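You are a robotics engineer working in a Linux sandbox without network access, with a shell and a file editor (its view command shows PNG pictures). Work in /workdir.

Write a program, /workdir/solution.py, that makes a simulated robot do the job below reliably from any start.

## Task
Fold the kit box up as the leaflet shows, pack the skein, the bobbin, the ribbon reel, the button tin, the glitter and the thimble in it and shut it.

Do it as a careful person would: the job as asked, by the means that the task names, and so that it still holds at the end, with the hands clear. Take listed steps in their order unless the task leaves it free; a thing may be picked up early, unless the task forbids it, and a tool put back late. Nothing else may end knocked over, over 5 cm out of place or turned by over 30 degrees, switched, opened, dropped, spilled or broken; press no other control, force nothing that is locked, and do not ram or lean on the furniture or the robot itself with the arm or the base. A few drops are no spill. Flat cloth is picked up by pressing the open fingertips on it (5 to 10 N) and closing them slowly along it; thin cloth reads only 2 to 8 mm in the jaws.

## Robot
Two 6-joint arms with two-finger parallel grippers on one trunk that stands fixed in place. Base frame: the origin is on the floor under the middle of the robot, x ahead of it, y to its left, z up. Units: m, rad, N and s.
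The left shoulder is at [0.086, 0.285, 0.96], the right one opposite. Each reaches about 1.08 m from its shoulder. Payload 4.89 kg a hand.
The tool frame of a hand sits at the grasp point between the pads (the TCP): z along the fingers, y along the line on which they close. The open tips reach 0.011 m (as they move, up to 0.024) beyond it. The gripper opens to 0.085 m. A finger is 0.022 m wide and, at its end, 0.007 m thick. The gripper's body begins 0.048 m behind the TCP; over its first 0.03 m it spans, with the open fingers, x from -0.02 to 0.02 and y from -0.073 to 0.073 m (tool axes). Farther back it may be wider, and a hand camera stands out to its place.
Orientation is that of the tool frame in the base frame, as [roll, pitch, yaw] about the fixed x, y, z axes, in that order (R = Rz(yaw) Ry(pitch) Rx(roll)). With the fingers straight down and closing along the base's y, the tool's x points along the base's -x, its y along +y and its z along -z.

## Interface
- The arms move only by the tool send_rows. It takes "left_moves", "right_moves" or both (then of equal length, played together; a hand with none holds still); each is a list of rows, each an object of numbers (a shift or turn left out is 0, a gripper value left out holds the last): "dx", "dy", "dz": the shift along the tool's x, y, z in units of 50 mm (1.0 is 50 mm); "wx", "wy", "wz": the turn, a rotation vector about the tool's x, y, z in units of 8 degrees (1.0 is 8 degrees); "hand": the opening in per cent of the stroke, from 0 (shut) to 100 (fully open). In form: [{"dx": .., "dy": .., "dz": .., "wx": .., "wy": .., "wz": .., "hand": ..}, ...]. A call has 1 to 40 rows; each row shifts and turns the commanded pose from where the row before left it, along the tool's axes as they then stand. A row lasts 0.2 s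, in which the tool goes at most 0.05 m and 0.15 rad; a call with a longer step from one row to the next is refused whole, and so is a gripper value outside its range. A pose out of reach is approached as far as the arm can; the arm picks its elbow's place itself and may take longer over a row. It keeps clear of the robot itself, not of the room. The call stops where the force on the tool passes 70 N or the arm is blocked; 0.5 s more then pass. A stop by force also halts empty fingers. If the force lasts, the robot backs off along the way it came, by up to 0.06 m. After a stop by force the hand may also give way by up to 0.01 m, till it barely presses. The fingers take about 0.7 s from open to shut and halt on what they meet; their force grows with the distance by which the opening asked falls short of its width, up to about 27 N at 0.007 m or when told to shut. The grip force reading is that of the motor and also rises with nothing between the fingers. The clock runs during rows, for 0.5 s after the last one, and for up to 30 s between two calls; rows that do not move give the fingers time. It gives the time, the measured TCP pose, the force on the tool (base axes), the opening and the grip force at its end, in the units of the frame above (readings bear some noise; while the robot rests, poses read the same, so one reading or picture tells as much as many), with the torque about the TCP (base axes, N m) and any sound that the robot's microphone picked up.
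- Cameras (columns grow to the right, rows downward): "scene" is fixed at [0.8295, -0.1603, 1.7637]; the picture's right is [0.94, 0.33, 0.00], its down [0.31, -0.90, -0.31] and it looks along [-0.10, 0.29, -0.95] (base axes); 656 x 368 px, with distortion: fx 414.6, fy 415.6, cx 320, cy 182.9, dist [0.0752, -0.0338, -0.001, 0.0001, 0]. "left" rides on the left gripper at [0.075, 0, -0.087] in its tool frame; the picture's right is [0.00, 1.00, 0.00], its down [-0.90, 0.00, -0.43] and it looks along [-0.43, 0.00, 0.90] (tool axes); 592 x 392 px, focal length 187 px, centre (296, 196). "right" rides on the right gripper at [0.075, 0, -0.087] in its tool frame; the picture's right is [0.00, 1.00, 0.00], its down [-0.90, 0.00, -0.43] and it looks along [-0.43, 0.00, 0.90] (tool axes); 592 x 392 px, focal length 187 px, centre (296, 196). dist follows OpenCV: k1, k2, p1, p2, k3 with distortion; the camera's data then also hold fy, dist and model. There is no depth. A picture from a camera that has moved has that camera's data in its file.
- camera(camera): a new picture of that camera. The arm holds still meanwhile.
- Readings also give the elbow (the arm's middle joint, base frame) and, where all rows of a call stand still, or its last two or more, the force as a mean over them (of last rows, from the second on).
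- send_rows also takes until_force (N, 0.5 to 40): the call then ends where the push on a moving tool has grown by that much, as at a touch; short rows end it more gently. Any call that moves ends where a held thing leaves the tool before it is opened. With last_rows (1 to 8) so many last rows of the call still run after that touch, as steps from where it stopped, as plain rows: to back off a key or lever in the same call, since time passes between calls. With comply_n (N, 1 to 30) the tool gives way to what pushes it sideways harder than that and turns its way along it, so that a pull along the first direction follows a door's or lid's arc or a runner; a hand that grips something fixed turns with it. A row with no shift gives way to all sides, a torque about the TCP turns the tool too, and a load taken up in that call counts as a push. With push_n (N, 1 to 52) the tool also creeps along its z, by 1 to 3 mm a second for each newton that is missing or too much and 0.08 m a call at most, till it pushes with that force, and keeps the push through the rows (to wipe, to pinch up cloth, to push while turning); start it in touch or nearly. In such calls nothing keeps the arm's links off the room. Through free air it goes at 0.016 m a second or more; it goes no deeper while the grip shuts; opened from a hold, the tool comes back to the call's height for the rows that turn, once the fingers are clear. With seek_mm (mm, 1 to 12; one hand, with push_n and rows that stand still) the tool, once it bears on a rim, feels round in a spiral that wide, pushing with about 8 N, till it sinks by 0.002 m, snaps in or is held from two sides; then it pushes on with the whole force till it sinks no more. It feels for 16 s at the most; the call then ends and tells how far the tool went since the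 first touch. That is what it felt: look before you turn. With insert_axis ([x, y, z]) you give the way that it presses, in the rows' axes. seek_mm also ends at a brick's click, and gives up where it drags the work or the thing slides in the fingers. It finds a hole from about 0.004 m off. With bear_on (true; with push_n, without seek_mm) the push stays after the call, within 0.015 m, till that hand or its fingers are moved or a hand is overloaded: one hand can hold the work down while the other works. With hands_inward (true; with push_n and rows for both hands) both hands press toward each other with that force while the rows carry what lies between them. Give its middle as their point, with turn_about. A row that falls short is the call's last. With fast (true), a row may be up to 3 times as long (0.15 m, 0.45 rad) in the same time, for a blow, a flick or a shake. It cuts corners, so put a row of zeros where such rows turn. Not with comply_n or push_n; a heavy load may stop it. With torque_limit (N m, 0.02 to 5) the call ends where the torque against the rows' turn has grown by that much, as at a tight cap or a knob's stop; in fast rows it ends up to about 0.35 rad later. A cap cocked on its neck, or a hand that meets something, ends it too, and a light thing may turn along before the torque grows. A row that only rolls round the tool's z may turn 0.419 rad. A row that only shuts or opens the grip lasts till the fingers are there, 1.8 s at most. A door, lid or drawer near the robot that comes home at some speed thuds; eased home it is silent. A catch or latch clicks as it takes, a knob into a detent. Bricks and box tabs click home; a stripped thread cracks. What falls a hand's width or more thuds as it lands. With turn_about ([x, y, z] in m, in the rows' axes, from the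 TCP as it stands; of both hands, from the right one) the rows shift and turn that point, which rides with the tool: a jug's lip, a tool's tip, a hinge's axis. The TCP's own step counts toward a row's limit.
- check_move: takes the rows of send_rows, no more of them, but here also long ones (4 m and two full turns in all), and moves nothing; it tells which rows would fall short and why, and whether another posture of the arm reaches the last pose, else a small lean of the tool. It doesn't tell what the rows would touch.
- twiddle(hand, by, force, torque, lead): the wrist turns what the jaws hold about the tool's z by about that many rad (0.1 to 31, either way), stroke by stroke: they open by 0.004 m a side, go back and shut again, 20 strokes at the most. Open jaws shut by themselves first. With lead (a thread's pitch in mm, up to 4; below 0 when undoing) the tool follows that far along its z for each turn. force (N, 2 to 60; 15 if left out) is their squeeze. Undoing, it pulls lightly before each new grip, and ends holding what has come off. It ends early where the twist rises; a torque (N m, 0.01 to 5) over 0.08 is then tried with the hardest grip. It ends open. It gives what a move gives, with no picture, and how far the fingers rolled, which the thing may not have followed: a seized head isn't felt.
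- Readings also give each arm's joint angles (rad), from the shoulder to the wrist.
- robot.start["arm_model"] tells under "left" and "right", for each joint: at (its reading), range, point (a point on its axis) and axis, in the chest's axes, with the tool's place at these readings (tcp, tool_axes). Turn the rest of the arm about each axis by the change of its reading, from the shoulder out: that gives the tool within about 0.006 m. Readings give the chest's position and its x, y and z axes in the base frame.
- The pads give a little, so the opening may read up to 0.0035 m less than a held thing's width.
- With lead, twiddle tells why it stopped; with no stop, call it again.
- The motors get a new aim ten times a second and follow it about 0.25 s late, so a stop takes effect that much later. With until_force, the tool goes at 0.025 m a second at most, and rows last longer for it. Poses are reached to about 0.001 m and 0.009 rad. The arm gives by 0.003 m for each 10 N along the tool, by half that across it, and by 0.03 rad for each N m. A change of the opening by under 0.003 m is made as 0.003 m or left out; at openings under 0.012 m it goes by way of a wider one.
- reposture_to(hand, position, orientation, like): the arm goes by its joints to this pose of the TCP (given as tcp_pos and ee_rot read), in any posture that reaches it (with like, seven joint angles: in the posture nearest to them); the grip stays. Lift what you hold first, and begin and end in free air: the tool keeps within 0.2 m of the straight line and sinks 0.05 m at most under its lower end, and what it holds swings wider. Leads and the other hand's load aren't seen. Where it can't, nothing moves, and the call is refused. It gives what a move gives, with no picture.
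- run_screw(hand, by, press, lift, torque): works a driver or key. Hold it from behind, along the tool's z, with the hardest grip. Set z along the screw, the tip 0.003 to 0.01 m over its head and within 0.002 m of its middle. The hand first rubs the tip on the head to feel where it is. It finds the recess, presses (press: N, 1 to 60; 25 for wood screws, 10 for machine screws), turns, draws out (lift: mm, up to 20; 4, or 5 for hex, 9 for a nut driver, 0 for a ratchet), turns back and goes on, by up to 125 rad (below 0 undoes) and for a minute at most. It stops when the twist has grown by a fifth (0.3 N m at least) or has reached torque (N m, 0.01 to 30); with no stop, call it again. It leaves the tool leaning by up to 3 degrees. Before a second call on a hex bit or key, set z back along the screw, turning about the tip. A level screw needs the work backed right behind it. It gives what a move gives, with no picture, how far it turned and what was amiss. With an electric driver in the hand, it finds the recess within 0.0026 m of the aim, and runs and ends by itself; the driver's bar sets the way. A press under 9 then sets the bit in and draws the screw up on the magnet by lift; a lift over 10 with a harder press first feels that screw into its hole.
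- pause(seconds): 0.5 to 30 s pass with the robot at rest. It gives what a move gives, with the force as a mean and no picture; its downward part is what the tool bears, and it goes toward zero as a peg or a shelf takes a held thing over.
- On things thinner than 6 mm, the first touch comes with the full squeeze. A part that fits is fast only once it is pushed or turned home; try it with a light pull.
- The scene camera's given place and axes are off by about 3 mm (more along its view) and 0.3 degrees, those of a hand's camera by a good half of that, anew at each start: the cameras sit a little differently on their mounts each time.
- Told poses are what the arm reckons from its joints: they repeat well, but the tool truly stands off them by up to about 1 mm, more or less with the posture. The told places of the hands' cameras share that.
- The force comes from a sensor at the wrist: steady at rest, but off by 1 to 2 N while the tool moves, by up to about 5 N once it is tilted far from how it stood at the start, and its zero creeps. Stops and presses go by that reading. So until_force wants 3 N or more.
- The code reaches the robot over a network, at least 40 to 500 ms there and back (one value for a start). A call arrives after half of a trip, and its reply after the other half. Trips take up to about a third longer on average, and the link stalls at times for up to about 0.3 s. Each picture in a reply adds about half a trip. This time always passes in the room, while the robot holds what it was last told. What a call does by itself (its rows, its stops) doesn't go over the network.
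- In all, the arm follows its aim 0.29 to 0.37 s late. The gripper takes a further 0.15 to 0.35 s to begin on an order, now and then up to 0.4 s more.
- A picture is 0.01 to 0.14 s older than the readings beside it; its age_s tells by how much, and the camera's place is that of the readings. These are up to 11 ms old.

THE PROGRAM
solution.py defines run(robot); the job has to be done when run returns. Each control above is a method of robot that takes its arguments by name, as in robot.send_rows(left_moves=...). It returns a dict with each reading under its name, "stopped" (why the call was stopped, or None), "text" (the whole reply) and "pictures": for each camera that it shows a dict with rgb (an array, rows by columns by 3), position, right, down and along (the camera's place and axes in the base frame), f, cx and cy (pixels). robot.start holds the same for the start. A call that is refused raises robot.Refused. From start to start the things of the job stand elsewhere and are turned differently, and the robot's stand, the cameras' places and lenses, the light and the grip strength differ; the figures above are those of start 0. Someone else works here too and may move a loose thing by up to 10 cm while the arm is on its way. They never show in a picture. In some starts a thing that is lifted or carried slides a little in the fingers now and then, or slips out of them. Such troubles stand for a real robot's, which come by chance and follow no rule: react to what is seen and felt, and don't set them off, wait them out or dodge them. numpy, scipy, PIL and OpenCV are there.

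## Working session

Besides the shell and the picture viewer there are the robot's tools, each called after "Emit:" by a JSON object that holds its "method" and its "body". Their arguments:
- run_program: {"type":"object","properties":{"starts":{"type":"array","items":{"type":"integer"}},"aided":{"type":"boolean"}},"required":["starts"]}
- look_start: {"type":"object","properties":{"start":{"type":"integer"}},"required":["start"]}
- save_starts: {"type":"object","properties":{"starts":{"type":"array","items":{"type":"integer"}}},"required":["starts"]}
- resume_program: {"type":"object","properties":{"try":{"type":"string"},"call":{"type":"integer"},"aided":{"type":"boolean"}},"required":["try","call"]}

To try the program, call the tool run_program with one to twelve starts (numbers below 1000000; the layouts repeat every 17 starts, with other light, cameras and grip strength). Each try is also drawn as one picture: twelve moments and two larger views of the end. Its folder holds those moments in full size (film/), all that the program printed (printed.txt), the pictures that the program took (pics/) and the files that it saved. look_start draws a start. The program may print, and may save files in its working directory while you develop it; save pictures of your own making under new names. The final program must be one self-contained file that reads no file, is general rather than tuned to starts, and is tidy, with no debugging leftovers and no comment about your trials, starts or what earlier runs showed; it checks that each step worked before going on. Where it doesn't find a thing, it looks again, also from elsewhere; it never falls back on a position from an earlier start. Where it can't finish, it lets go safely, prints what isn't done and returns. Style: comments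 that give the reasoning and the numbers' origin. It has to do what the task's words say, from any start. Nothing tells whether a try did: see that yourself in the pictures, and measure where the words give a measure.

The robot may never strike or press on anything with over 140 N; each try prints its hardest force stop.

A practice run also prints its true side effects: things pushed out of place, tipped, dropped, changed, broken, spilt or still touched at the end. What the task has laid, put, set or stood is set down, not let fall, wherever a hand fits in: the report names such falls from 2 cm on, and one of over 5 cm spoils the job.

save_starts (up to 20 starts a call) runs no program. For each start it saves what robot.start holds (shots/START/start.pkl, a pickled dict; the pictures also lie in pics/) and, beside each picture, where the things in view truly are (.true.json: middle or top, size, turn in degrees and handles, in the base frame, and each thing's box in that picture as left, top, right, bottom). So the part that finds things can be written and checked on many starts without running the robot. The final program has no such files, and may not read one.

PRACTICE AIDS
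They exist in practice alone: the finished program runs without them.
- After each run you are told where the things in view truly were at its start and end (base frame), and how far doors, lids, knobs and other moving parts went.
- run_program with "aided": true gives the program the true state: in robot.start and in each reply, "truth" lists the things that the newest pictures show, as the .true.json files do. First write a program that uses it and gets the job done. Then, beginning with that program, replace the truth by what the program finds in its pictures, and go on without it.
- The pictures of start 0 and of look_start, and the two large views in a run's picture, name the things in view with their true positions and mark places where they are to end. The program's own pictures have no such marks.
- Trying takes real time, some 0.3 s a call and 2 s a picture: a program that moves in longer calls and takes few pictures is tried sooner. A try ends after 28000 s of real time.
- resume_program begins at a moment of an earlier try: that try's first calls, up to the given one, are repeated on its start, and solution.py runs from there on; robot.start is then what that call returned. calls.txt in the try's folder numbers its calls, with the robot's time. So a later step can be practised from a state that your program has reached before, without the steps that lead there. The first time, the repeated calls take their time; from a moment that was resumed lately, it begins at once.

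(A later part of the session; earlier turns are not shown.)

```bash
cd /workdir; cat src/g_things.py src/h_plan.py
```

```text
# ---------------------------------------------------------------------------------------------
# The six things
# ---------------------------------------------------------------------------------------------

# Length, width and height of each, in the order of packing; all but the skein stand on end.
SIZES = {'skein': (81, 35, 32), 'bobbin': (28, 28, 27), 'ribbon reel': (46, 46, 19),
         'button tin': (42, 42, 21), 'glitter': (32, 32, 24), 'thimble': (20, 20, 22)}

# Paints, read off close pictures: red, green and blue in per cent of the table's brightness, and
# the share of the ground's colour that a shiny face mirrors.
GROUND, MIRROR, STEEL = (0, 0, 0, 1), (0, 0, 0, 0.75), (80, 81, 86, 0)
WHITE, WOOL, BAND = (133, 133, 137, 0), (126, 130, 140, 0), (43, 62, 53, 0)
WOOD, THREAD, HOLE = (107, 89, 67, 0), (10, 35, 15, 0), (50, 45, 40, 0)
RIBBON, PRINT, BLUE, GOLD = (50, 17, 17, 0), (125, 105, 108, 0), (45, 54, 88, 0), (93, 76, 38, 0)
MOTLEY = (45, 54, 88, -0.05)    # a share below zero marks print that is left out of comparisons
SHINE = (134, 134, 138, 0)      # a highlight: a spot on the thimble's dome, or a streak on its side

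# Each thing is round about one axis.  Its profile lists rims on that axis: how far along it, the
# radius, and the paint of the band that leads there.
PROFILES = {
    'skein': [(0, 3, WOOL), (3, 8, WOOL), (11, 14, WOOL), (25, 17, WOOL), (56, 17, BAND),
              (70, 14, WOOL), (78, 8, WOOL), (81, 3, WOOL)],
    'bobbin': [(0, 3, HOLE), (0, 14, WOOD), (2.5, 14, WOOD), (2.5, 12, WOOD), (24.5, 12, THREAD),
               (24.5, 14, WOOD), (27, 14, WOOD), (27, 2.5, WOOD), (27, 0, HOLE)],
    'ribbon reel': [(0, 23, WHITE), (1, 21, WHITE), (18, 21, RIBBON), (19, 23, WHITE),
                    (19, 21.5, WHITE), (19, 19.5, PRINT), (19, 5, WHITE), (19, 0, HOLE)],
    'button tin': [(0, 20, STEEL), (19, 21, MIRROR), (21, 20, STEEL), (21, 18, WHITE),
                   (21, 13, BLUE), (21, 0, MOTLEY)],
    'glitter': [(0, 15.5, GOLD), (24, 16, GOLD), (24, 13.5, GOLD), (24, 0, WHITE)],
    'thimble': [(0, 9.5, MIRROR), (17, 7, MIRROR), (21, 5, STEEL), (22, 0, STEEL),
                (15, 3.5, SHINE)],
    # Steel that faces up mirrors the lamp and the ceiling, and not the ground.
    'lying button tin': [(0, 20, MIRROR), (21, 21, WHITE), (21, 20, WHITE), (21, 0, MIRROR)],
    'lying thimble': [(0, 9.5, MIRROR), (17, 7.5, MIRROR), (22, 2.5, MIRROR), (2, 2.3, SHINE)]}
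RING = np.array([heading(angle) for angle in range(0, 360, 15)])


class Thing:
    """One of the six things.  Its frame is level, under its middle, with x along its length.
    `tip` is the angle of its axis from upright: 90 if it lies along x, 180 if upside down."""

    def __init__(self, name, pose, tip=0):
        self.name, self.frame, self.tip = name, pose, 90 if name == 'skein' else tip
        self.length, self.width, self.height = SIZES[name]
        if name != 'skein' and tip == 90:
            self.length, self.height = max(self.height, self.width), self.width

    def middle(self):
        return self.frame[:3, 3] + UP * self.height / 2

    def solid(self):
        return Solid(shifted(self.frame, UP * self.height / 2),
                     ((self.length - self.width) / 2, 0, self.height / 2), self.width / 2)

    def moved(self, pose):
        thing = copy.copy(self)
        thing.frame = pose
        return thing

    def outline(self, poses):
        """Points round its foot, for each of these poses."""
        along = span(-1, 1, 0.5)[:, None, None] * vec((self.length - self.width) / 2, 0, 0)
        points = np.unique((along + RING[1::2] * self.width / 2).reshape(-1, 3), axis=0)
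        return points @ poses[:, :3, :3].transpose(0, 2, 1) + poses[:, None, :3, 3]

    def drawn(self, eye, cell):
        """Its paints as seen from `eye` on the level through its middle, at `cell` a pixel.  Its
        middle is the picture's."""
        lying = self.tip == 90 and PROFILES.get('lying ' + self.name)
        heights, radii, paints = zip(*(lying or PROFILES[self.name]))
        heights = vec(*heights) - max(heights) / 2
        axes = self.frame[:3, :3] @ turn((0, 1, 0), self.tip)
        rims = (vec(*radii)[:, None, None] * RING + heights[:, None, None] * UP) @ axes.T
        eye = eye - self.middle()
        flat = (eye + (rims - eye) * eye[2] / (eye[2] - rims[..., 2:]))[..., :2] / cell
        size = 2 * math.ceil(np.abs(flat).max() + 7 / cell) + 1
        # Painted three times too large, for smooth edges.  Bands far from the eye come first, of
        # those on one face the outer ones, and a highlight last.
        image = np.full((3 * size, 3 * size, 4), GROUND, np.float32)
        corners = np.round(16 * (3 * flat + 1.5 * size - 0.5)).astype(np.int32)
        bands = [[max(i - 1, 0), i] for i in range(len(paints))]
        bands.sort(key=lambda band: (paints[band[1]] == SHINE,
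                                     -abs(heights[band] - eye @ axes[:, 2]).min(),
                                     -max(radii[i] for i in band)))
        for band in bands:
            hull = cv2.convexHull(corners[band].reshape(-1, 2))
            cv2.fillConvexPoly(image, hull, paints[band[1]], shift=4)
        return cv2.resize(image, (size, size), interpolation=cv2.INTER_AREA)


# Brightness counts for 0.3 only against colour, as the arms' shadows change it.
TONE = np.float32(np.eye(3) - 0.7 / 3)


def level_view(room, picture, points):
    """The colours that a picture shows at a level grid of points, where neither arms nor box hide
    these, and where the table or the box is behind them rather than the floor."""
    eye, pixels = picture.pose[:3, 3], picture.project(points)
    rays, clear = points - eye, sample(picture.clear, pixels) > 0.9
    backed = room.inside(eye + rays * (room.top - eye[2]) / rays[..., 2:]) > 3.5
    if clear.any() and norm(points.mean((0, 1)) - room.box.origin) < 450:
        rays = rays[1::3, 1::3]
        depths = cast(room.box.panel_frames(), eye, rays.reshape(-1, 3))[1].reshape(rays.shape[:2])
        clear &= cv2.resize(np.float32(depths > 1), clear.shape) > 0.9
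        backed |= cv2.resize(np.float32(depths < np.inf), clear.shape) > 0.9
    return sample(picture.rgb, pixels), clear, clear & backed


def likeness(thing, picture, room, shifts):
    """How well a picture shows a thing if it is shifted along x (columns) and y (rows), and how
    much that counts.

    The thing's drawing, in any light and on a ground of any colour, is fitted to the picture.  The
    likeness is the share that this explains of what bare ground would leave unexplained.
    """
    eye, middle, cell = picture.pose[:3, 3], thing.middle(), shifts[1] - shifts[0]
    pixel = norm(eye - middle) / picture.focal[0]
    # Views that are coarser than 3.5 a pixel or flatter than 30 degrees tell too little.
    if pixel > 3.5 or eye[2] - middle[2] < max(0.5 * norm(eye - middle), 60):
        return 0, 0
    paints = thing.drawn(eye, cell)
    half = len(paints) // 2
    offsets = shifts[0] + cell * np.arange(-half, len(shifts) + half)
    view, clear, backed = level_view(room, picture, grid(frame(middle), offsets, offsets))
    if not backed.any():
        return 0, 0
    # The thing and 5 of ground round it are compared.
    window = cell * cv2.distanceTransform(np.uint8(paints[..., 3] > 0.9), cv2.DIST_L2, 3) <= 5
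    window &= paints[..., 3] > -0.02
    paints = cv2.GaussianBlur(paints, (0, 0), math.hypot(1, 0.8 * pixel) / cell)[window].T

    def patches(image):
        """The window's colours for each shift."""
        image = cv2.GaussianBlur(np.float32(image) @ TONE, (0, 0), 1 / cell)
        return sliding_window_view(image, window.shape, (0, 1))[..., window]

    def unexplained(colours, ground, *own):
        parts = [*np.eye(3)[..., None] * ground, *np.argwhere(window).T - half, *own]
        basis, scales = np.linalg.qr(np.reshape(np.broadcast_arrays(*parts), (len(parts), -1)).T)
        colours = colours.reshape(*colours.shape[:2], -1)
        fit = colours @ np.float32(basis * np.sign(scales.diagonal()))
        fit[..., 5:] = fit[..., 5:].clip(0)     # light is never negative
        return dot(colours, colours) - dot(fit, fit)

    ground, floor = np.median(view[backed], axis=0), clear & ~backed
    view[~clear] = ground
    colours = plain = patches(view)
    if floor.any():
        # The floor is given the table's colour, or the edge between them would pass for a thing's.
        step = np.median(view[floor], axis=0) - ground
        shares = floor * np.clip(dot(view - ground, step) / (step @ step + 1), 0, 1.3)
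        plain = patches(view - shares[..., None] * step)
        colours = colours + (plain - colours) * paints[3]
    bare = unexplained(plain, 1)
    # Glare and overexposure make the paints paler.
    paler = [TONE @ (paints[:3] + glare * (1 - paints[3])) for glare in (0, 100)]
    left = np.minimum(*(unexplained(colours, paints[3], own) for own in paler))
    share = (bare - left) / (bare + 1.5 * colours[0, 0].size)   # 1.5 is the square of the grain
    seen = sliding_window_view(clear, window.shape)[..., window].mean(-1)
    return share.clip(0), np.interp(seen, (0.65, 0.9), (0, 1)) * min(1, (1.7 / pixel) ** 2)


# A thing, its mean likeness there, and how many good views of that place the mean is worth.
Match = collections.namedtuple('Match', 'thing likeness views')


def best_match(room, guesses, pictures, shifts):
    """The best Match among guesses at one thing, each shifted over a grid."""
    solids = room.fixed_solids() + [thing.solid() for name, thing in room.things.items()
                                    if name != guesses[0].name]
    best = Match(guesses[0], -1, 0)
    for guess in guesses:
        points = grid(frame(guess.middle()), shifts, shifts)
        gaps = np.min([solid.distance(points) for solid in solids], axis=0) - guess.width / 2
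        # The box may stand out over the table's edge.
        free = (gaps > -6) & ((room.inside(points) > 0) | (norm(points - room.box.origin) < 120))
        pairs = [likeness(guess, picture, room, shifts) for picture in pictures if free.any()]
        views = free * sum(weight for _, weight in pairs)
        means = free * sum(share * weight for share, weight in pairs) / np.maximum(views, 1)
        if means.max() > best.likeness:
            at = np.unravel_index(means.argmax(), means.shape)
            thing = guess.moved(shifted(guess.frame, points[at] - guess.middle()))
            best = Match(thing, means[at], views[at])
    return best


def match_near(room, thing, pictures):
    """The best Match within 8 of where a thing is taken to be."""
    turns = span(-15, 15, 3) if thing.tip == 90 else [0]
    return best_match(room, [thing.moved(thing.frame @ level(0 * UP, angle)) for angle in turns],
                      pictures, span(-8, 8, 1))


def match_far(room, name, pictures, middle, far, tips=(0, 90, 180)):
    """The best Match within `far` of `middle`.  A thing is drawn anew for each square of 100, as it
    is seen from another angle there."""
    offsets = np.arange(50 - far, far, 100)
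    spots, matches = grid(frame(vec(*middle[:2], room.top)), offsets, offsets).reshape(-1, 3), []
    for tip in [90] if name == 'skein' else tips:
        turns = [0] if tip != 90 else range(0, 180, 20) if name == 'skein' else range(0, 360, 30)
        guesses = [Thing(name, level(spot, angle), tip) for spot in spots for angle in turns]
        rough = best_match(room, guesses, pictures, span(-50, 50, 3.2))
        matches.append(match_near(room, rough.thing, pictures))
    # A thing is taken to be tipped only if that fits clearly better.
    return max(matches, key=lambda match: match.likeness + 0.1 * (match.thing.tip == 0))


# ---------------------------------------------------------------------------------------------
# Choosing how to do a step
# ---------------------------------------------------------------------------------------------

CAMERA = vec(75, 0, -87)    # where a hand's camera sits, in the tool frame
# Standard errors of a camera's place and turn on its mount, from the robot's description.
MOUNT_DOUBT = vec(2, 2, 3, 0.25, 0.25, 0.25)


def risk(gap, spare=2):
    """Gaps under 25 and joints near their stops cost extra, on the scale of a step's variants."""
    return np.where((gap < 0) | (spare < 1), np.inf,
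                    (np.clip(25 - gap, 0, 25) / 8) ** 2 + 2 * np.clip(2 - spare, 0, 1))


class Stand:
    """A place for the hand that does not act: in the air, or pressing down with a force."""

    def __init__(self, cost, pose, force=0, away=70 * UP):
        self.cost, self.pose, self.force = cost, pose, force
        self.above = shifted(pose, away) if force else pose

    def follow(self, change):
        """Go along with a small change in the place of the card that is pressed on."""
        if self.force:
            self.pose, self.above = change @ self.pose, change @ self.above


# A planned step: the script's arguments, the hands that rehearsed it, the idle hand's stand, and
# the script that both hands go on with, if any.
Way = collections.namedtuple('Way', 'cost script arguments trial stand sequel', defaults=[None] * 5)


class Job:
    """The robot, what it knows of the room, and the means to plan a step."""

    def __init__(self, robot):
        self.room = Room()
        self.hands = RealHands(robot, self.room)
        self.mounts = {camera: np.zeros(6) for camera in (LEFT, RIGHT, 'scene')}
        self.load = None        # one of the six things, while a hand holds it
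        self.failures = 0       # how often the fold in hand has not taken

    @property
    def box(self):
        return self.room.box

    def place_box(self, box):
        """Take the box to be elsewhere, and what is packed in it along with it."""
        change = box.frame @ invert(self.box.frame)
        for name, thing in self.room.things.items():
            if is_packed(self, thing):
                self.room.things[name] = thing.moved(change @ thing.frame)
        self.room.box = box

    def pictures_in(self, reply):
        arms = [Posture(side, self.hands.measured(side)).spheres(self.hands.width(side))
                for side in OTHER]
        return [Picture(shot, camera, arms, self.mounts)
                for camera, shot in reply['pictures'].items()]

    def picture(self, camera):
        pictures = self.pictures_in(self.hands.call('camera', camera=camera))
        return next(picture for picture in pictures if picture.camera == camera)

    def twin(self, sides=OTHER):
        """A copy to rehearse with, that has these hands only."""
        twin = copy.copy(self)
        twin.room = copy.copy(self.room)
        twin.room.box, twin.room.things = self.box.bent({}), dict(self.room.things)
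        twin.hands = Hands(twin.room, {side: self.hands.pose[side] for side in sides},
                           {side: self.hands.opening[side] for side in sides})
        return twin

    def rehearse(self, script, arguments, sides=OTHER):
        """Play a script on the model.  Returns the hands that played it, or None if it fails."""
        trial = self.twin(sides)
        try:
            script(trial, *arguments)
        except NoWay:
            return None
        return trial.hands

    def plan(self, script, variants, stands=None, shapes=None):
        """The cheapest Way to do a step, or None.

        `variants` are (cost, arguments) for the script.  With `stands`, the first argument is the
        one hand that the script moves, and stands(side) lists places for the other; `shapes` are
        then the states of the box that it must keep clear of.
        """
        best, rated = Way(np.inf), {}
        for cost, arguments in sorted(variants, key=lambda variant: variant[0]):
            if cost >= best.cost:
                break
            trial = self.rehearse(script, arguments, arguments[:1] if stands else OTHER)
            if trial is None:
                continue
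            cost += risk(trial.least, trial.spare)
            for side, (pose, _) in trial.first.items():
                cost += self.effort(side, Posture(side, pose))[0]
            if not stands:
                best = Way(cost, script, arguments, trial) if cost < best.cost else best
                continue
            other = OTHER[arguments[0]]
            if other not in rated:
                places = stands(other)
                costs, spheres = self.rate(other, [[stand.above, stand.pose] for stand in places],
                                           0, 'card', shapes)
                costs += [stand.cost for stand in places]
                rated[other] = [(costs[i], places[i], spheres[i]) for i in costs.argsort()]
            swept = np.concatenate(trial.swept)
            for more, stand, spheres in rated[other]:
                if cost + more >= best.cost:
                    break
                # A few poses of the acting hand rule out most places quickly.
                if cost + more + risk(gap_between(swept[::10], spheres[1]).min()) < best.cost:
                    total = cost + more + risk(min(gap_between(swept, spheres[1]).min(),
                                                   gap_between(swept[0], spheres[0])))
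                    if total < best.cost:
                        best = Way(total, script, arguments, trial, stand)
        return best if best.cost < np.inf else None

    def rate(self, side, poses, opening, touch, shapes=None):
        """For each row of poses, what it costs an arm to take them all, and its spheres there."""
        posture, rows = Posture(side, poses), np.shape(poses)[:2]
        spheres = posture.spheres(opening)
        gaps = np.minimum(self.room.gap(spheres, touch, shapes), own_gap(spheres))
        costs = risk(gaps.reshape(rows).min(1), posture.spare.reshape(rows).min(1))
        return costs + self.effort(side, posture)[::rows[1]], spheres.reshape(*rows, -1, 3)

    def parking(self, side):
        """Places in the air for an idle hand: where it is, or high up on its own side."""
        here, outward = self.hands.pose[side], 1 if side == LEFT else -1
        if self.load and side == self.load.side:
            return [Stand(0, here)]
        stands = [Stand(0, here)] if self.room.gap(self.hands.spheres(side))[0] > 25 else []
        for x, y in itertools.product((300, 450, 600), (100, 250, 400, 550)):
            place = vec(x, outward * y, self.room.top + 340)
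            posture = Posture(side, frame(place, tool(180)))
            pose = posture.rolled_to(Posture(side, here).joints[:, 5].clip(-2.5, 2.5))[0]
            stands.append(Stand(1, pose))
        return stands

    def effort(self, side, posture):
        """A small cost for the way from where an arm is to each pose of a posture."""
        here = self.hands.pose[side]
        roll = posture.joints[:, 5] - Posture(side, here).joints[:, 5]
        return np.abs(roll) / 8 + norm(posture.poses[:, :3, 3] - here[:3, 3]) / 1000

    def begin(self, way):
        """Bring both hands to where a planned step starts."""
        goals = dict(way.trial.first)
        if way.stand is not None:
            other = OTHER[way.arguments[0]]
            goals[other] = way.stand.above, 0 if way.stand.force else self.hands.opening[other]
        self.hands.travel(goals)

    def view(self, target, distance, sides=OTHER, cameras=range(0, 360, 45), slant=0.1):
        """A picture of a point from above, by a hand whose camera stands toward one of these
        azimuths.  It comes in a list, which is empty if no hand gets there."""
        # Lines of sight that slant by 0.1 to 0.3 pass where the fingers leave the picture free.
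        spot = CAMERA + distance * vec(-slant, 0, 1)

        def look_from(job, side, axes):
            job.hands.travel({side: (frame(target - axes @ spot, axes), STROKE)})

        variants = []
        for side, camera, lean in itertools.product(sides, cameras, (0, 15, 30, 45)):
            axes = tool(camera, azimuth(self.hands.home(side)[:3, 3] * (0, 1, 0) - target), lean)
            if not self.load or side != self.load.side:
                variants.append((lean / 8, (side, axes)))
        way = self.plan(look_from, variants, self.parking)
        if way is None:
            return []
        try:
            self.begin(way)
        except NoWay:
            return []
        return [self.picture(way.arguments[0])]

    def views(self, target, distance):
        """Two such pictures from the left and the right, so that one at least is free of glare."""
        return [picture for camera in (90, -90) for picture
                in self.view(target, distance, cameras=camera + span(-60, 60, 30), slant=0.3)]
```

```bash
cd /workdir; cat src/i_look.py src/l_pack.py
```

```text
# ---------------------------------------------------------------------------------------------
# Looking
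# ---------------------------------------------------------------------------------------------

def survey(job):
    """Find the blank, the table and the leaflet, and learn how the cameras sit on their mounts."""
    hands, room = job.hands, job.room
    pictures = job.pictures_in(hands.reply)
    hands.move({side: [shifted(pose, UP * max(5, room.top + 330 - pose[2, 3]))]
                for side, pose in hands.pose.items()}, step=45)
    box = search_box(Box((0, 0, room.top), 0), pictures, range(-180, 180, 4), vec(600, 100), 560)
    room.box = box = fit_box(box, pictures, dict(x=20, y=20, z=20, yaw=5), mounts=MOUNT_DOUBT)[0]
    room.table = find_table(pictures, box)      # for now, as its near edge may be hidden
    for camera in (0, 90, -90, 180):
        room.leaflet = find_leaflet(pictures, box)
        if room.leaflet is not None:
            break
        pictures += job.view(carry(box.frame, (0, 100, 0)), 430, cameras=[box.yaw + camera])
    else:
        raise Trouble('the leaflet was not found, so the arms cannot keep clear of it')
    # Two pictures with the camera on opposite sides tell its mount's error from the blank's place.
    for side, camera in ((LEFT, -90), (LEFT, 90), (RIGHT, 90), (RIGHT, -90)):
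        pictures += job.view(carry(box.frame, (-30, 0, 0)), 260, [side],
                             box.yaw + camera + vec(0, -25, 25))
    pictures += job.view(carry(box.frame, (-330, 0, 0)), 300,
                         cameras=box.yaw + vec(60, 90, 120, -60, -90, -120))
    room.box = fit_box(box, pictures, dict(x=5, y=5, z=5, yaw=1), mounts=MOUNT_DOUBT)[0]
    room.top = job.box.origin[2] = feel_top(job)
    for mount in job.mounts.values():
        mount[:] = 0
    room.box = fit_box(job.box, pictures, dict(x=5, y=5, yaw=1), mounts=MOUNT_DOUBT)[0]
    borne, expected = edge_tally(job.box, pictures, PANELS)
    if borne < 0.5 * expected:
        raise Trouble('the flat blank was not found')
    room.table, room.leaflet[2, 3] = find_table(pictures, job.box), room.top
    return pictures


def feel_top(job):
    """The table's height, from a touch on the blank."""
    def touch(job, side, camera):
        job.hands.travel({side: (job.box.pose(vec(-30, 0, 90), tool(camera)), 0)})
        job.hands.nudge(side, -82 * UP, step=20, touch='card')
        job.hands.press(side, -UP, 10, 18)

    way = job.plan(touch, [(0, (side, camera)) for side in OTHER for camera in range(0, 360, 90)],
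                   job.parking)
    if way is None:
        raise NoWay('the blank is out of reach')
    job.begin(way)
    touch(job, *way.arguments)
    side = way.arguments[0]
    height = carry(job.hands.measured(side), TIP)[2] - CARD
    job.hands.nudge(side, 90 * UP)
    return height


def look(job, changed=(), pictures=None):
    """Find the box anew, and the angles of the `changed` panels: first from where the hands are,
    then from right above with the camera on one side after the other."""
    pictures = pictures or [job.picture(side) for side in OTHER]
    target = np.mean([job.box.corners()[name].mean(0) for name in ('floor', *changed)], axis=0)
    for attempt in range(5):
        box, error = relocate(job.box, pictures, changed)
        if error < 1:
            job.place_box(box)
            return
        if attempt == 1:
            pictures.append(job.picture('scene'))
        cameras = job.box.yaw + 135 * attempt + vec(-45, 0, 45) if attempt else range(0, 360, 45)
        pictures += job.view(target, 260 + 30 * attempt, cameras=cameras)
    # A panel that shows too little of itself is put where it fits best, if all else fits.
    box, error = locate(box, pictures)
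    if error >= 1:
        raise Trouble('the box was not seen well enough')
    job.place_box(box)


def look_at_lid(job):
    """Find how the lid stands: roughly, so that the hands can keep clear of it, and then from both
    sides and from behind, where a gap under it shows."""
    pictures = [job.picture(camera) for camera in job.mounts]
    job.place_box(swing_lid(job.box, pictures))
    for camera in (90, -90, 180):
        pictures += job.view(job.box.origin + WALL * UP, 270,
                             cameras=job.box.yaw + camera + vec(0, -25, 25))
    job.place_box(swing_lid(job.box, pictures))
    look(job, pictures=pictures)


def glance(job, cameras=OTHER):
    """Correct the box's place from where the hands are, if it is seen well from there.  Returns
    whether it is now known; for that, a poor view will do if it shows the box unmoved."""
    if not job.hands.live:
        return True
    box, error = relocate(job.box, [job.picture(camera) for camera in cameras])
    if error < 1:
        job.place_box(box)
    return error < 3 and max(apart(box.frame, job.box.frame)) < 3


def find(job, name):
    """Find a thing anew: from above its place, with the camera on several sides, and at last from
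    all over the table.  In good views it has a likeness of 0.5 to 0.9, while other things, edges
    and shadows seldom get to 0.4."""
    room, pictures, last = job.room, [], job.room.things[name]
    spots = grid(room.table, span(120, 780, 220), span(110, 550, 220)).reshape(-1, 3)
    spots = [last.middle()] * 3 + sorted(spots, key=lambda spot: norm(spot - last.middle()))
    for attempt, spot in enumerate(spots):
        cameras = 135 * attempt + vec(-45, 0, 45) if attempt else range(0, 360, 45)
        pictures = pictures[-2:] + job.view(spot, 250, cameras=cameras, slant=0.3)
        # Coarse views add up, but one with glare on the thing must not spoil a clear one.
        match = max((match_near(room, last, some) for some in (pictures, pictures[-1:])),
                    key=lambda match: match.likeness)
        if match.likeness < 0.5:
            # It may have been moved by 100, or have slipped from the fingers and tipped over.
            # What looks like it elsewhere has to do so in two more views, unlike a shadow.
            other = match_far(room, name, pictures, spot, 150)
            if other.likeness > max(match.likeness, 0.3):
                pictures = job.views(other.thing.middle(), 240)
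                match = max(match_near(room, other.thing, pictures),
                            match_far(room, name, pictures, other.thing.middle(), 50),
                            key=lambda match: match.likeness)
                match = match._replace(likeness=match.likeness * min(match.views / 1.5, 1))
        if match.likeness > 0.42:
            room.things[name] = match.thing
            return
    raise Trouble(f'the {name} was not found')


def find_all(job, pictures):
    """Find the six things.  The blank takes up the near half of the table, and has been seen."""
    room = job.room
    for spot in grid(room.table, (560, 780), (110, 300)).reshape(-1, 3):
        pictures += job.view(spot, 300)
    middle = carry(room.table, (*TABLE_SIZE / 2, 0))
    for name in SIZES:
        match = match_far(room, name, pictures, middle, 550, tips=[0])
        room.things[name] = match.thing
        if match.likeness < 0.5:
            find(job, name)


def check_things(job, pictures, wanted=()):
    """See that the `wanted` things are where they are taken to be.  Find them anew if not, and so
    any other thing whose place these pictures show to be bare."""
    for name, thing in list(job.room.things.items()):
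        match = match_near(job.room, thing, pictures)
        if name not in wanted:
            gone = match.views > 0.9 and match.likeness < 0.15
        elif match.likeness > 0.5:
            gone, job.room.things[name] = False, match.thing
        else:
            # A thing loses its gloss in the hand's shadow, so in its place a faint likeness does.
            gone = match.likeness < 0.25 or apart(match.thing.frame, thing.frame)[0] > 4
        if gone:
            find(job, name)


# ---------------------------------------------------------------------------------------------
# Packing
# ---------------------------------------------------------------------------------------------

# The corners (u, v) of the part of the floor that ears, wings and flap keep clear of as the lid
# comes down.
PACKING = vec(-76, -78), vec(68, 78)
# A place (u, v) for each thing, the skein lying along v.  Packed in order, things and fingers
# then keep 10 from each other and from the walls.
SLOTS = {'skein': (-2, 32), 'bobbin': (46, 37), 'ribbon reel': (-6, -53), 'button tin': (45, -31),
         'glitter': (-48, -8), 'thimble': (-47, 42)}


# A thing in a hand, and the tool's pose in the thing's frame.
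Load = collections.namedtuple('Load', 'side thing grasp')


def spare_room(thing, poses):
    """How far inside the packing area a thing lies, at each of these poses in the box's frame."""
    outline = thing.outline(poses)[..., :2]
    return np.minimum(outline - PACKING[0], PACKING[1] - outline).min((1, 2))


def is_packed(job, thing, slack=4):
    """Whether a thing lies in the packing area, give or take what pictures can tell."""
    return spare_room(thing, (invert(job.box.frame) @ thing.frame)[None])[0] > -slack


def opening_for(thing, slope):
    """13 to spare a side; less where the jaws slope (a sine), or the lower one would be in the
    table before they are round the thing."""
    return thing.width + 26 - 22 * abs(slope)


def grasps(thing):
    """Costs, and tool poses in a thing's frame, for taking it by its sides.  The hand leans to
    reach far, best away from its camera.  A round thing lets the jaws stay level then, but for the
    farthest places, where that would take the last joint to its stop."""
    is_round = thing.tip != 90
    costs, poses = [], []
    for camera, lean, roll in itertools.product(
            range(0, 360, 15 if is_round else 180), (-25, -12, 0, 12, 22, 30, 37, 44, 51, 58),
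            (0, -10, 10) if is_round else (0, -10, 10, -20, 20, -27, 27, -33, 33, -38, 38)):
        if is_round and roll and lean < 44:
            continue
        axes = turn(heading(camera), roll) @ tool(camera, camera + 180, lean)
        # The pads' lowest corner stays 2.5 over the table, also while the jaws are still open.
        wide = opening_for(thing, axes[2, 1])
        low = 2.5 + PAD_X * abs(axes[2, 0]) + (wide / 2 + 5) * abs(axes[2, 1])
        middle = UP * thing.height * (0.7 if is_round else 0.5)
        beyond = min((middle[2] - low) / -axes[2, 2], 11)
        if beyond > -5:
            poses.append(frame(middle + (beyond - reach(thing.width)) * axes[:, 2], axes))
            costs.append(abs(lean) / 20 + (roll / (6 if is_round else 14)) ** 2)
    return np.array(costs), np.array(poses)


def places_in_box(job, thing):
    """Costs, and poses in the box's frame, of the free places nearest to a thing's slot."""
    offsets = np.arange(-10, 11) * np.abs(np.arange(-10, 11)) ** 0.5 * 3.5
    slot = vec(*SLOTS[thing.name], CARD)
    spots = grid(frame(slot), offsets, offsets).reshape(-1, 3)
    poses = np.array([level(spot, 90) for spot in spots[norm(spots - slot).argsort()]])
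    free = job.room.clearance(thing.outline(job.box.frame @ poses) + 5 * UP) > 5
    poses = poses[free & (spare_room(thing, poses) >= 0)][:50]
    yaws = range(0, 360, 180 if thing.tip == 90 else 15)
    poses = np.concatenate([poses @ level(0 * UP, yaw) for yaw in yaws])
    return norm(poses[:, :3, 3] - slot) / 8, poses


def places_on_table(job, thing):
    """The same for free places on the table near the box, where both arms reach well."""
    box, offsets = job.box, span(-360, 360, 30)
    spots = grid(box.frame, offsets, offsets).reshape(-1, 3)
    costs = norm(spots - box.origin) / 100 + norm(spots - thing.frame[:3, 3]) / 200
    free = ((job.room.clearance(spots[:, None] + 30 * UP) > 85) & (norm(spots - box.origin) > 150)
            & (job.room.inside(spots) > 60) & (norm(spots - thing.frame[:3, 3]) > 60)
            & (spots[:, 0] < 870))
    order = np.flatnonzero(free)[costs[free].argsort()][:30]
    swings = (0, -30, 30, -60, 60)
    poses = [invert(box.frame) @ level(spots[i], azimuth(thing.frame[:3, 0]) + swing)
             for i in order for swing in swings]
    return (costs[order, None] + np.abs(swings) / 100).ravel(), np.reshape(poses, (-1, 4, 4))


def take(job, side, name, grasp):
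    """Take a thing from where it stands."""
    hands, thing = job.hands, job.room.things[name]
    pose, wide = thing.frame @ grasp, opening_for(thing, grasp[2, 1])
    hands.travel({side: (shifted(pose, -75 * pose[:3, 2]), wide)})
    hands.go(side, shifted(pose, -42 * pose[:3, 2]), touch='things')
    job.load = Load(side, job.room.things.pop(name), grasp)
    # Feeling its way, as the thing may have been moved since the last picture.
    if hands.go(side, pose, step=5, touch='things', until_force=6):
        raise Trouble('a finger met something on the way down')
    # Jaws told to shut press with up to 45 N, which would crack the reel.  They go in by their
    # least step, which adds 20 N at most, till they hold firmly.  The skein gives by 12 till then.
    first = thing.width - (15 if name == 'skein' else 2.5)
    for opening in np.arange(first, 0.3 * thing.width, -3.2):
        hands.grip(side, opening, 'things')
        if hands.holds(side, 10):
            break
    hands.expect_hold(side, 0, wide - 4)


def rake(job, side, name, axes):
    """Draw a lying thing nearer, with the shut tips' lower edge hooked behind its top."""
    hands, thing, outward = job.hands, job.room.things[name], heading(azimuth(axes[:, 2]))
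    hook = thing.middle() + 0.3 * thing.width * (outward + UP)
    pose = frame(hook - axes @ (TIP - vec(0, PAD_Y, 0) * np.sign(axes[2, 1])), axes)
    hands.travel({side: (shifted(pose, 60 * UP - 40 * outward), 0)})
    job.load = Load(side, job.room.things.pop(name), invert(thing.frame) @ pose)
    hands.go(side, shifted(pose, 20 * UP), touch='things')
    hands.go(side, pose, step=4, touch='things', until_force=3)
    dip = shifted(hands.pose[side], -7 * (outward + UP))
    hands.go(side, dip, shifted(dip, -43 * outward), step=4, touch='things')
    hands.nudge(side, 60 * UP, touch='things')
    job.load, job.room.things[name] = None, thing.moved(shifted(thing.frame, -50 * outward))


def bring(job, goal):
    """Carry the held thing, level, to over its `goal` in the box's frame.  It goes only as high as
    it has to, so that it would not fall far."""
    hands, (side, thing, grasp) = job.hands, job.load
    start, end = hands.pose[side] @ invert(grasp), job.box.frame @ goal
    yaw, swing = azimuth(start[:3, 0]), wrap(azimuth(end[:3, 0]) - azimuth(start[:3, 0]))
    shift = end[:3, 3] - start[:3, 3]
    # Of the two ways to turn, the one that does not take the last joint past its stop.
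    for swing in (swing, swing - math.copysign(360, swing)):
        count = math.ceil(max(norm(shift[:2]) / 15, abs(swing) / 7, 1))
        poses = np.array([level(start[:3, 3] + share * shift, yaw + share * swing)
                          for share in np.linspace(0, 1, count + 1)])
        if Posture(side, poses @ grasp).smooth():
            break
    heights, above = np.full(len(poses), np.inf), np.full(len(poses), True)
    for height in range(112, 10, -6):
        poses[:, 2, 3] = job.room.top + height
        spheres = Posture(side, poses @ grasp).spheres(thing.width)
        free = np.minimum(job.room.clearance(thing.outline(poses)), job.room.gap(spheres)) > 13
        above &= free | (heights == np.inf)
        heights[above & free] = height
    if heights.max() == np.inf:
        raise NoWay('something is in the way')
    # Rising and sinking by 10 a step at most, it is up in good time.
    steps = np.arange(len(poses))
    slopes = 10 * (np.abs(steps - steps[:, None]) - 1).clip(0)
    poses[:, 2, 3] = job.room.top + (heights - slopes).max(1)
    hands.go(side, *poses @ grasp, step=20, touch='things')
    hands.expect_hold(side, 0, STROKE)


def put(job, goal):
    """Lower the held thing till it stands, which is early if it has slid in the fingers."""
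    hands, (side, thing, grasp) = job.hands, job.load
    thing = thing.moved(job.box.frame @ goal)
    pose = thing.frame @ grasp
    height = hands.pose[side][2, 3] - pose[2, 3]
    hands.go(side, shifted(pose, height * UP), touch='things')
    if height > 50:
        hands.go(side, shifted(pose, 45 * UP), step=15, touch='things')
    hands.go(side, shifted(pose, -1.5 * UP), step=5, touch='things', until_force=4)
    if hands.pose[side][2, 3] > pose[2, 3] + 20:
        hands.go(side, shifted(pose, height * UP), step=15)
        raise Trouble('it met something on the way down')
    hands.grip(side, max(hands.width(side), thing.width) + 8, 'things')
    job.load = None
    hands.go(side, shifted(pose, -35 * pose[:3, 2]), shifted(pose, 50 * UP - 35 * pose[:3, 2]),
             step=15, touch='things')
    job.room.things[thing.name] = thing


def deliver(job, side, goal):
    bring(job, goal)
    put(job, goal)


def fetch(job, side, name, grasp, goal):
    take(job, side, name, grasp)
    deliver(job, side, goal)


def best_goals(job, side, thing, grasp, places, count):
    """The few cheapest (cost, goal) among `places` for a thing that is held in this way."""
    costs, goals = places
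    poses = job.box.frame @ goals @ grasp
    near = Posture(side, poses).spare > 1
    if not near.any():
        return []
    rows = np.stack([poses[near] @ frame(-back * UP) for back in (0, 18, 35)], axis=1)
    costs = costs[near] + job.rate(side, rows, thing.width + 8, 'things')[0]
    return [(costs[i], goals[near][i]) for i in costs.argsort()[:count] if costs[i] < np.inf]


def plan_fetch(job, name, find_places):
    """The cheapest Way to bring a thing to one of the places that find_places gives, or None."""
    without = job.twin()
    thing = without.room.things.pop(name)
    (costs, poses), places, options = grasps(thing), find_places(without, thing), []
    rows = thing.frame @ np.stack([poses @ frame(-75 * UP), poses], axis=1)
    for side in OTHER:
        totals = costs + without.rate(side, rows, np.repeat(opening_for(thing, poses[:, 2, 1]), 2),
                                      'things')[0]
        options += [(totals[i], i, side) for i in totals.argsort()[:12] if totals[i] < np.inf]
    best = None
    for total, i, side in sorted(options) if len(places[0]) else ():
        if best and total + places[0].min() + 1 > best.cost:
            break
        variants = [(costs[i] + cost, (side, name, poses[i], goal))
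                    for cost, goal in best_goals(without, side, thing, poses[i], places, 5)]
        way = job.plan(fetch, variants, job.parking)
        best = way if way and (not best or way.cost < best.cost) else best
    return best


def plan_deliver(job, find_places):
    """The same for the thing that is held."""
    side, thing, grasp = job.load
    goals = best_goals(job, side, thing, grasp, find_places(job, thing), 30)
    return job.plan(deliver, [(cost, (side, goal)) for cost, goal in goals], job.parking)


def plan_pack(job, name):
    """Straight into the box; or, if the hand has to lean too far for that, first nearer to it."""
    if job.load:
        thing, plan = job.load.thing, functools.partial(plan_deliver, job)
    else:
        thing, plan = job.room.things[name], functools.partial(plan_fetch, job, name)
    direct = plan(places_in_box)
    if direct and (direct.cost < 6 or norm(thing.frame[:3, 3] - job.box.origin) < 280):
        return direct
    way = plan(places_on_table) or direct
    if way is None and thing.tip == 90 and not job.load:
        # Lying across the arm at the end of its reach, it would need one finger under the table.
        variants = [(lean / 20, (side, name, tool(back + camera, back, lean)))
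                    for side, back, camera, lean in itertools.product(
                        OTHER, range(110, 251, 5), (90, -90), (44, 51, 58))]
        way = job.plan(rake, variants, job.parking)
    if way is None:
        raise NoWay('the arms have no way to do it')
    return way
```

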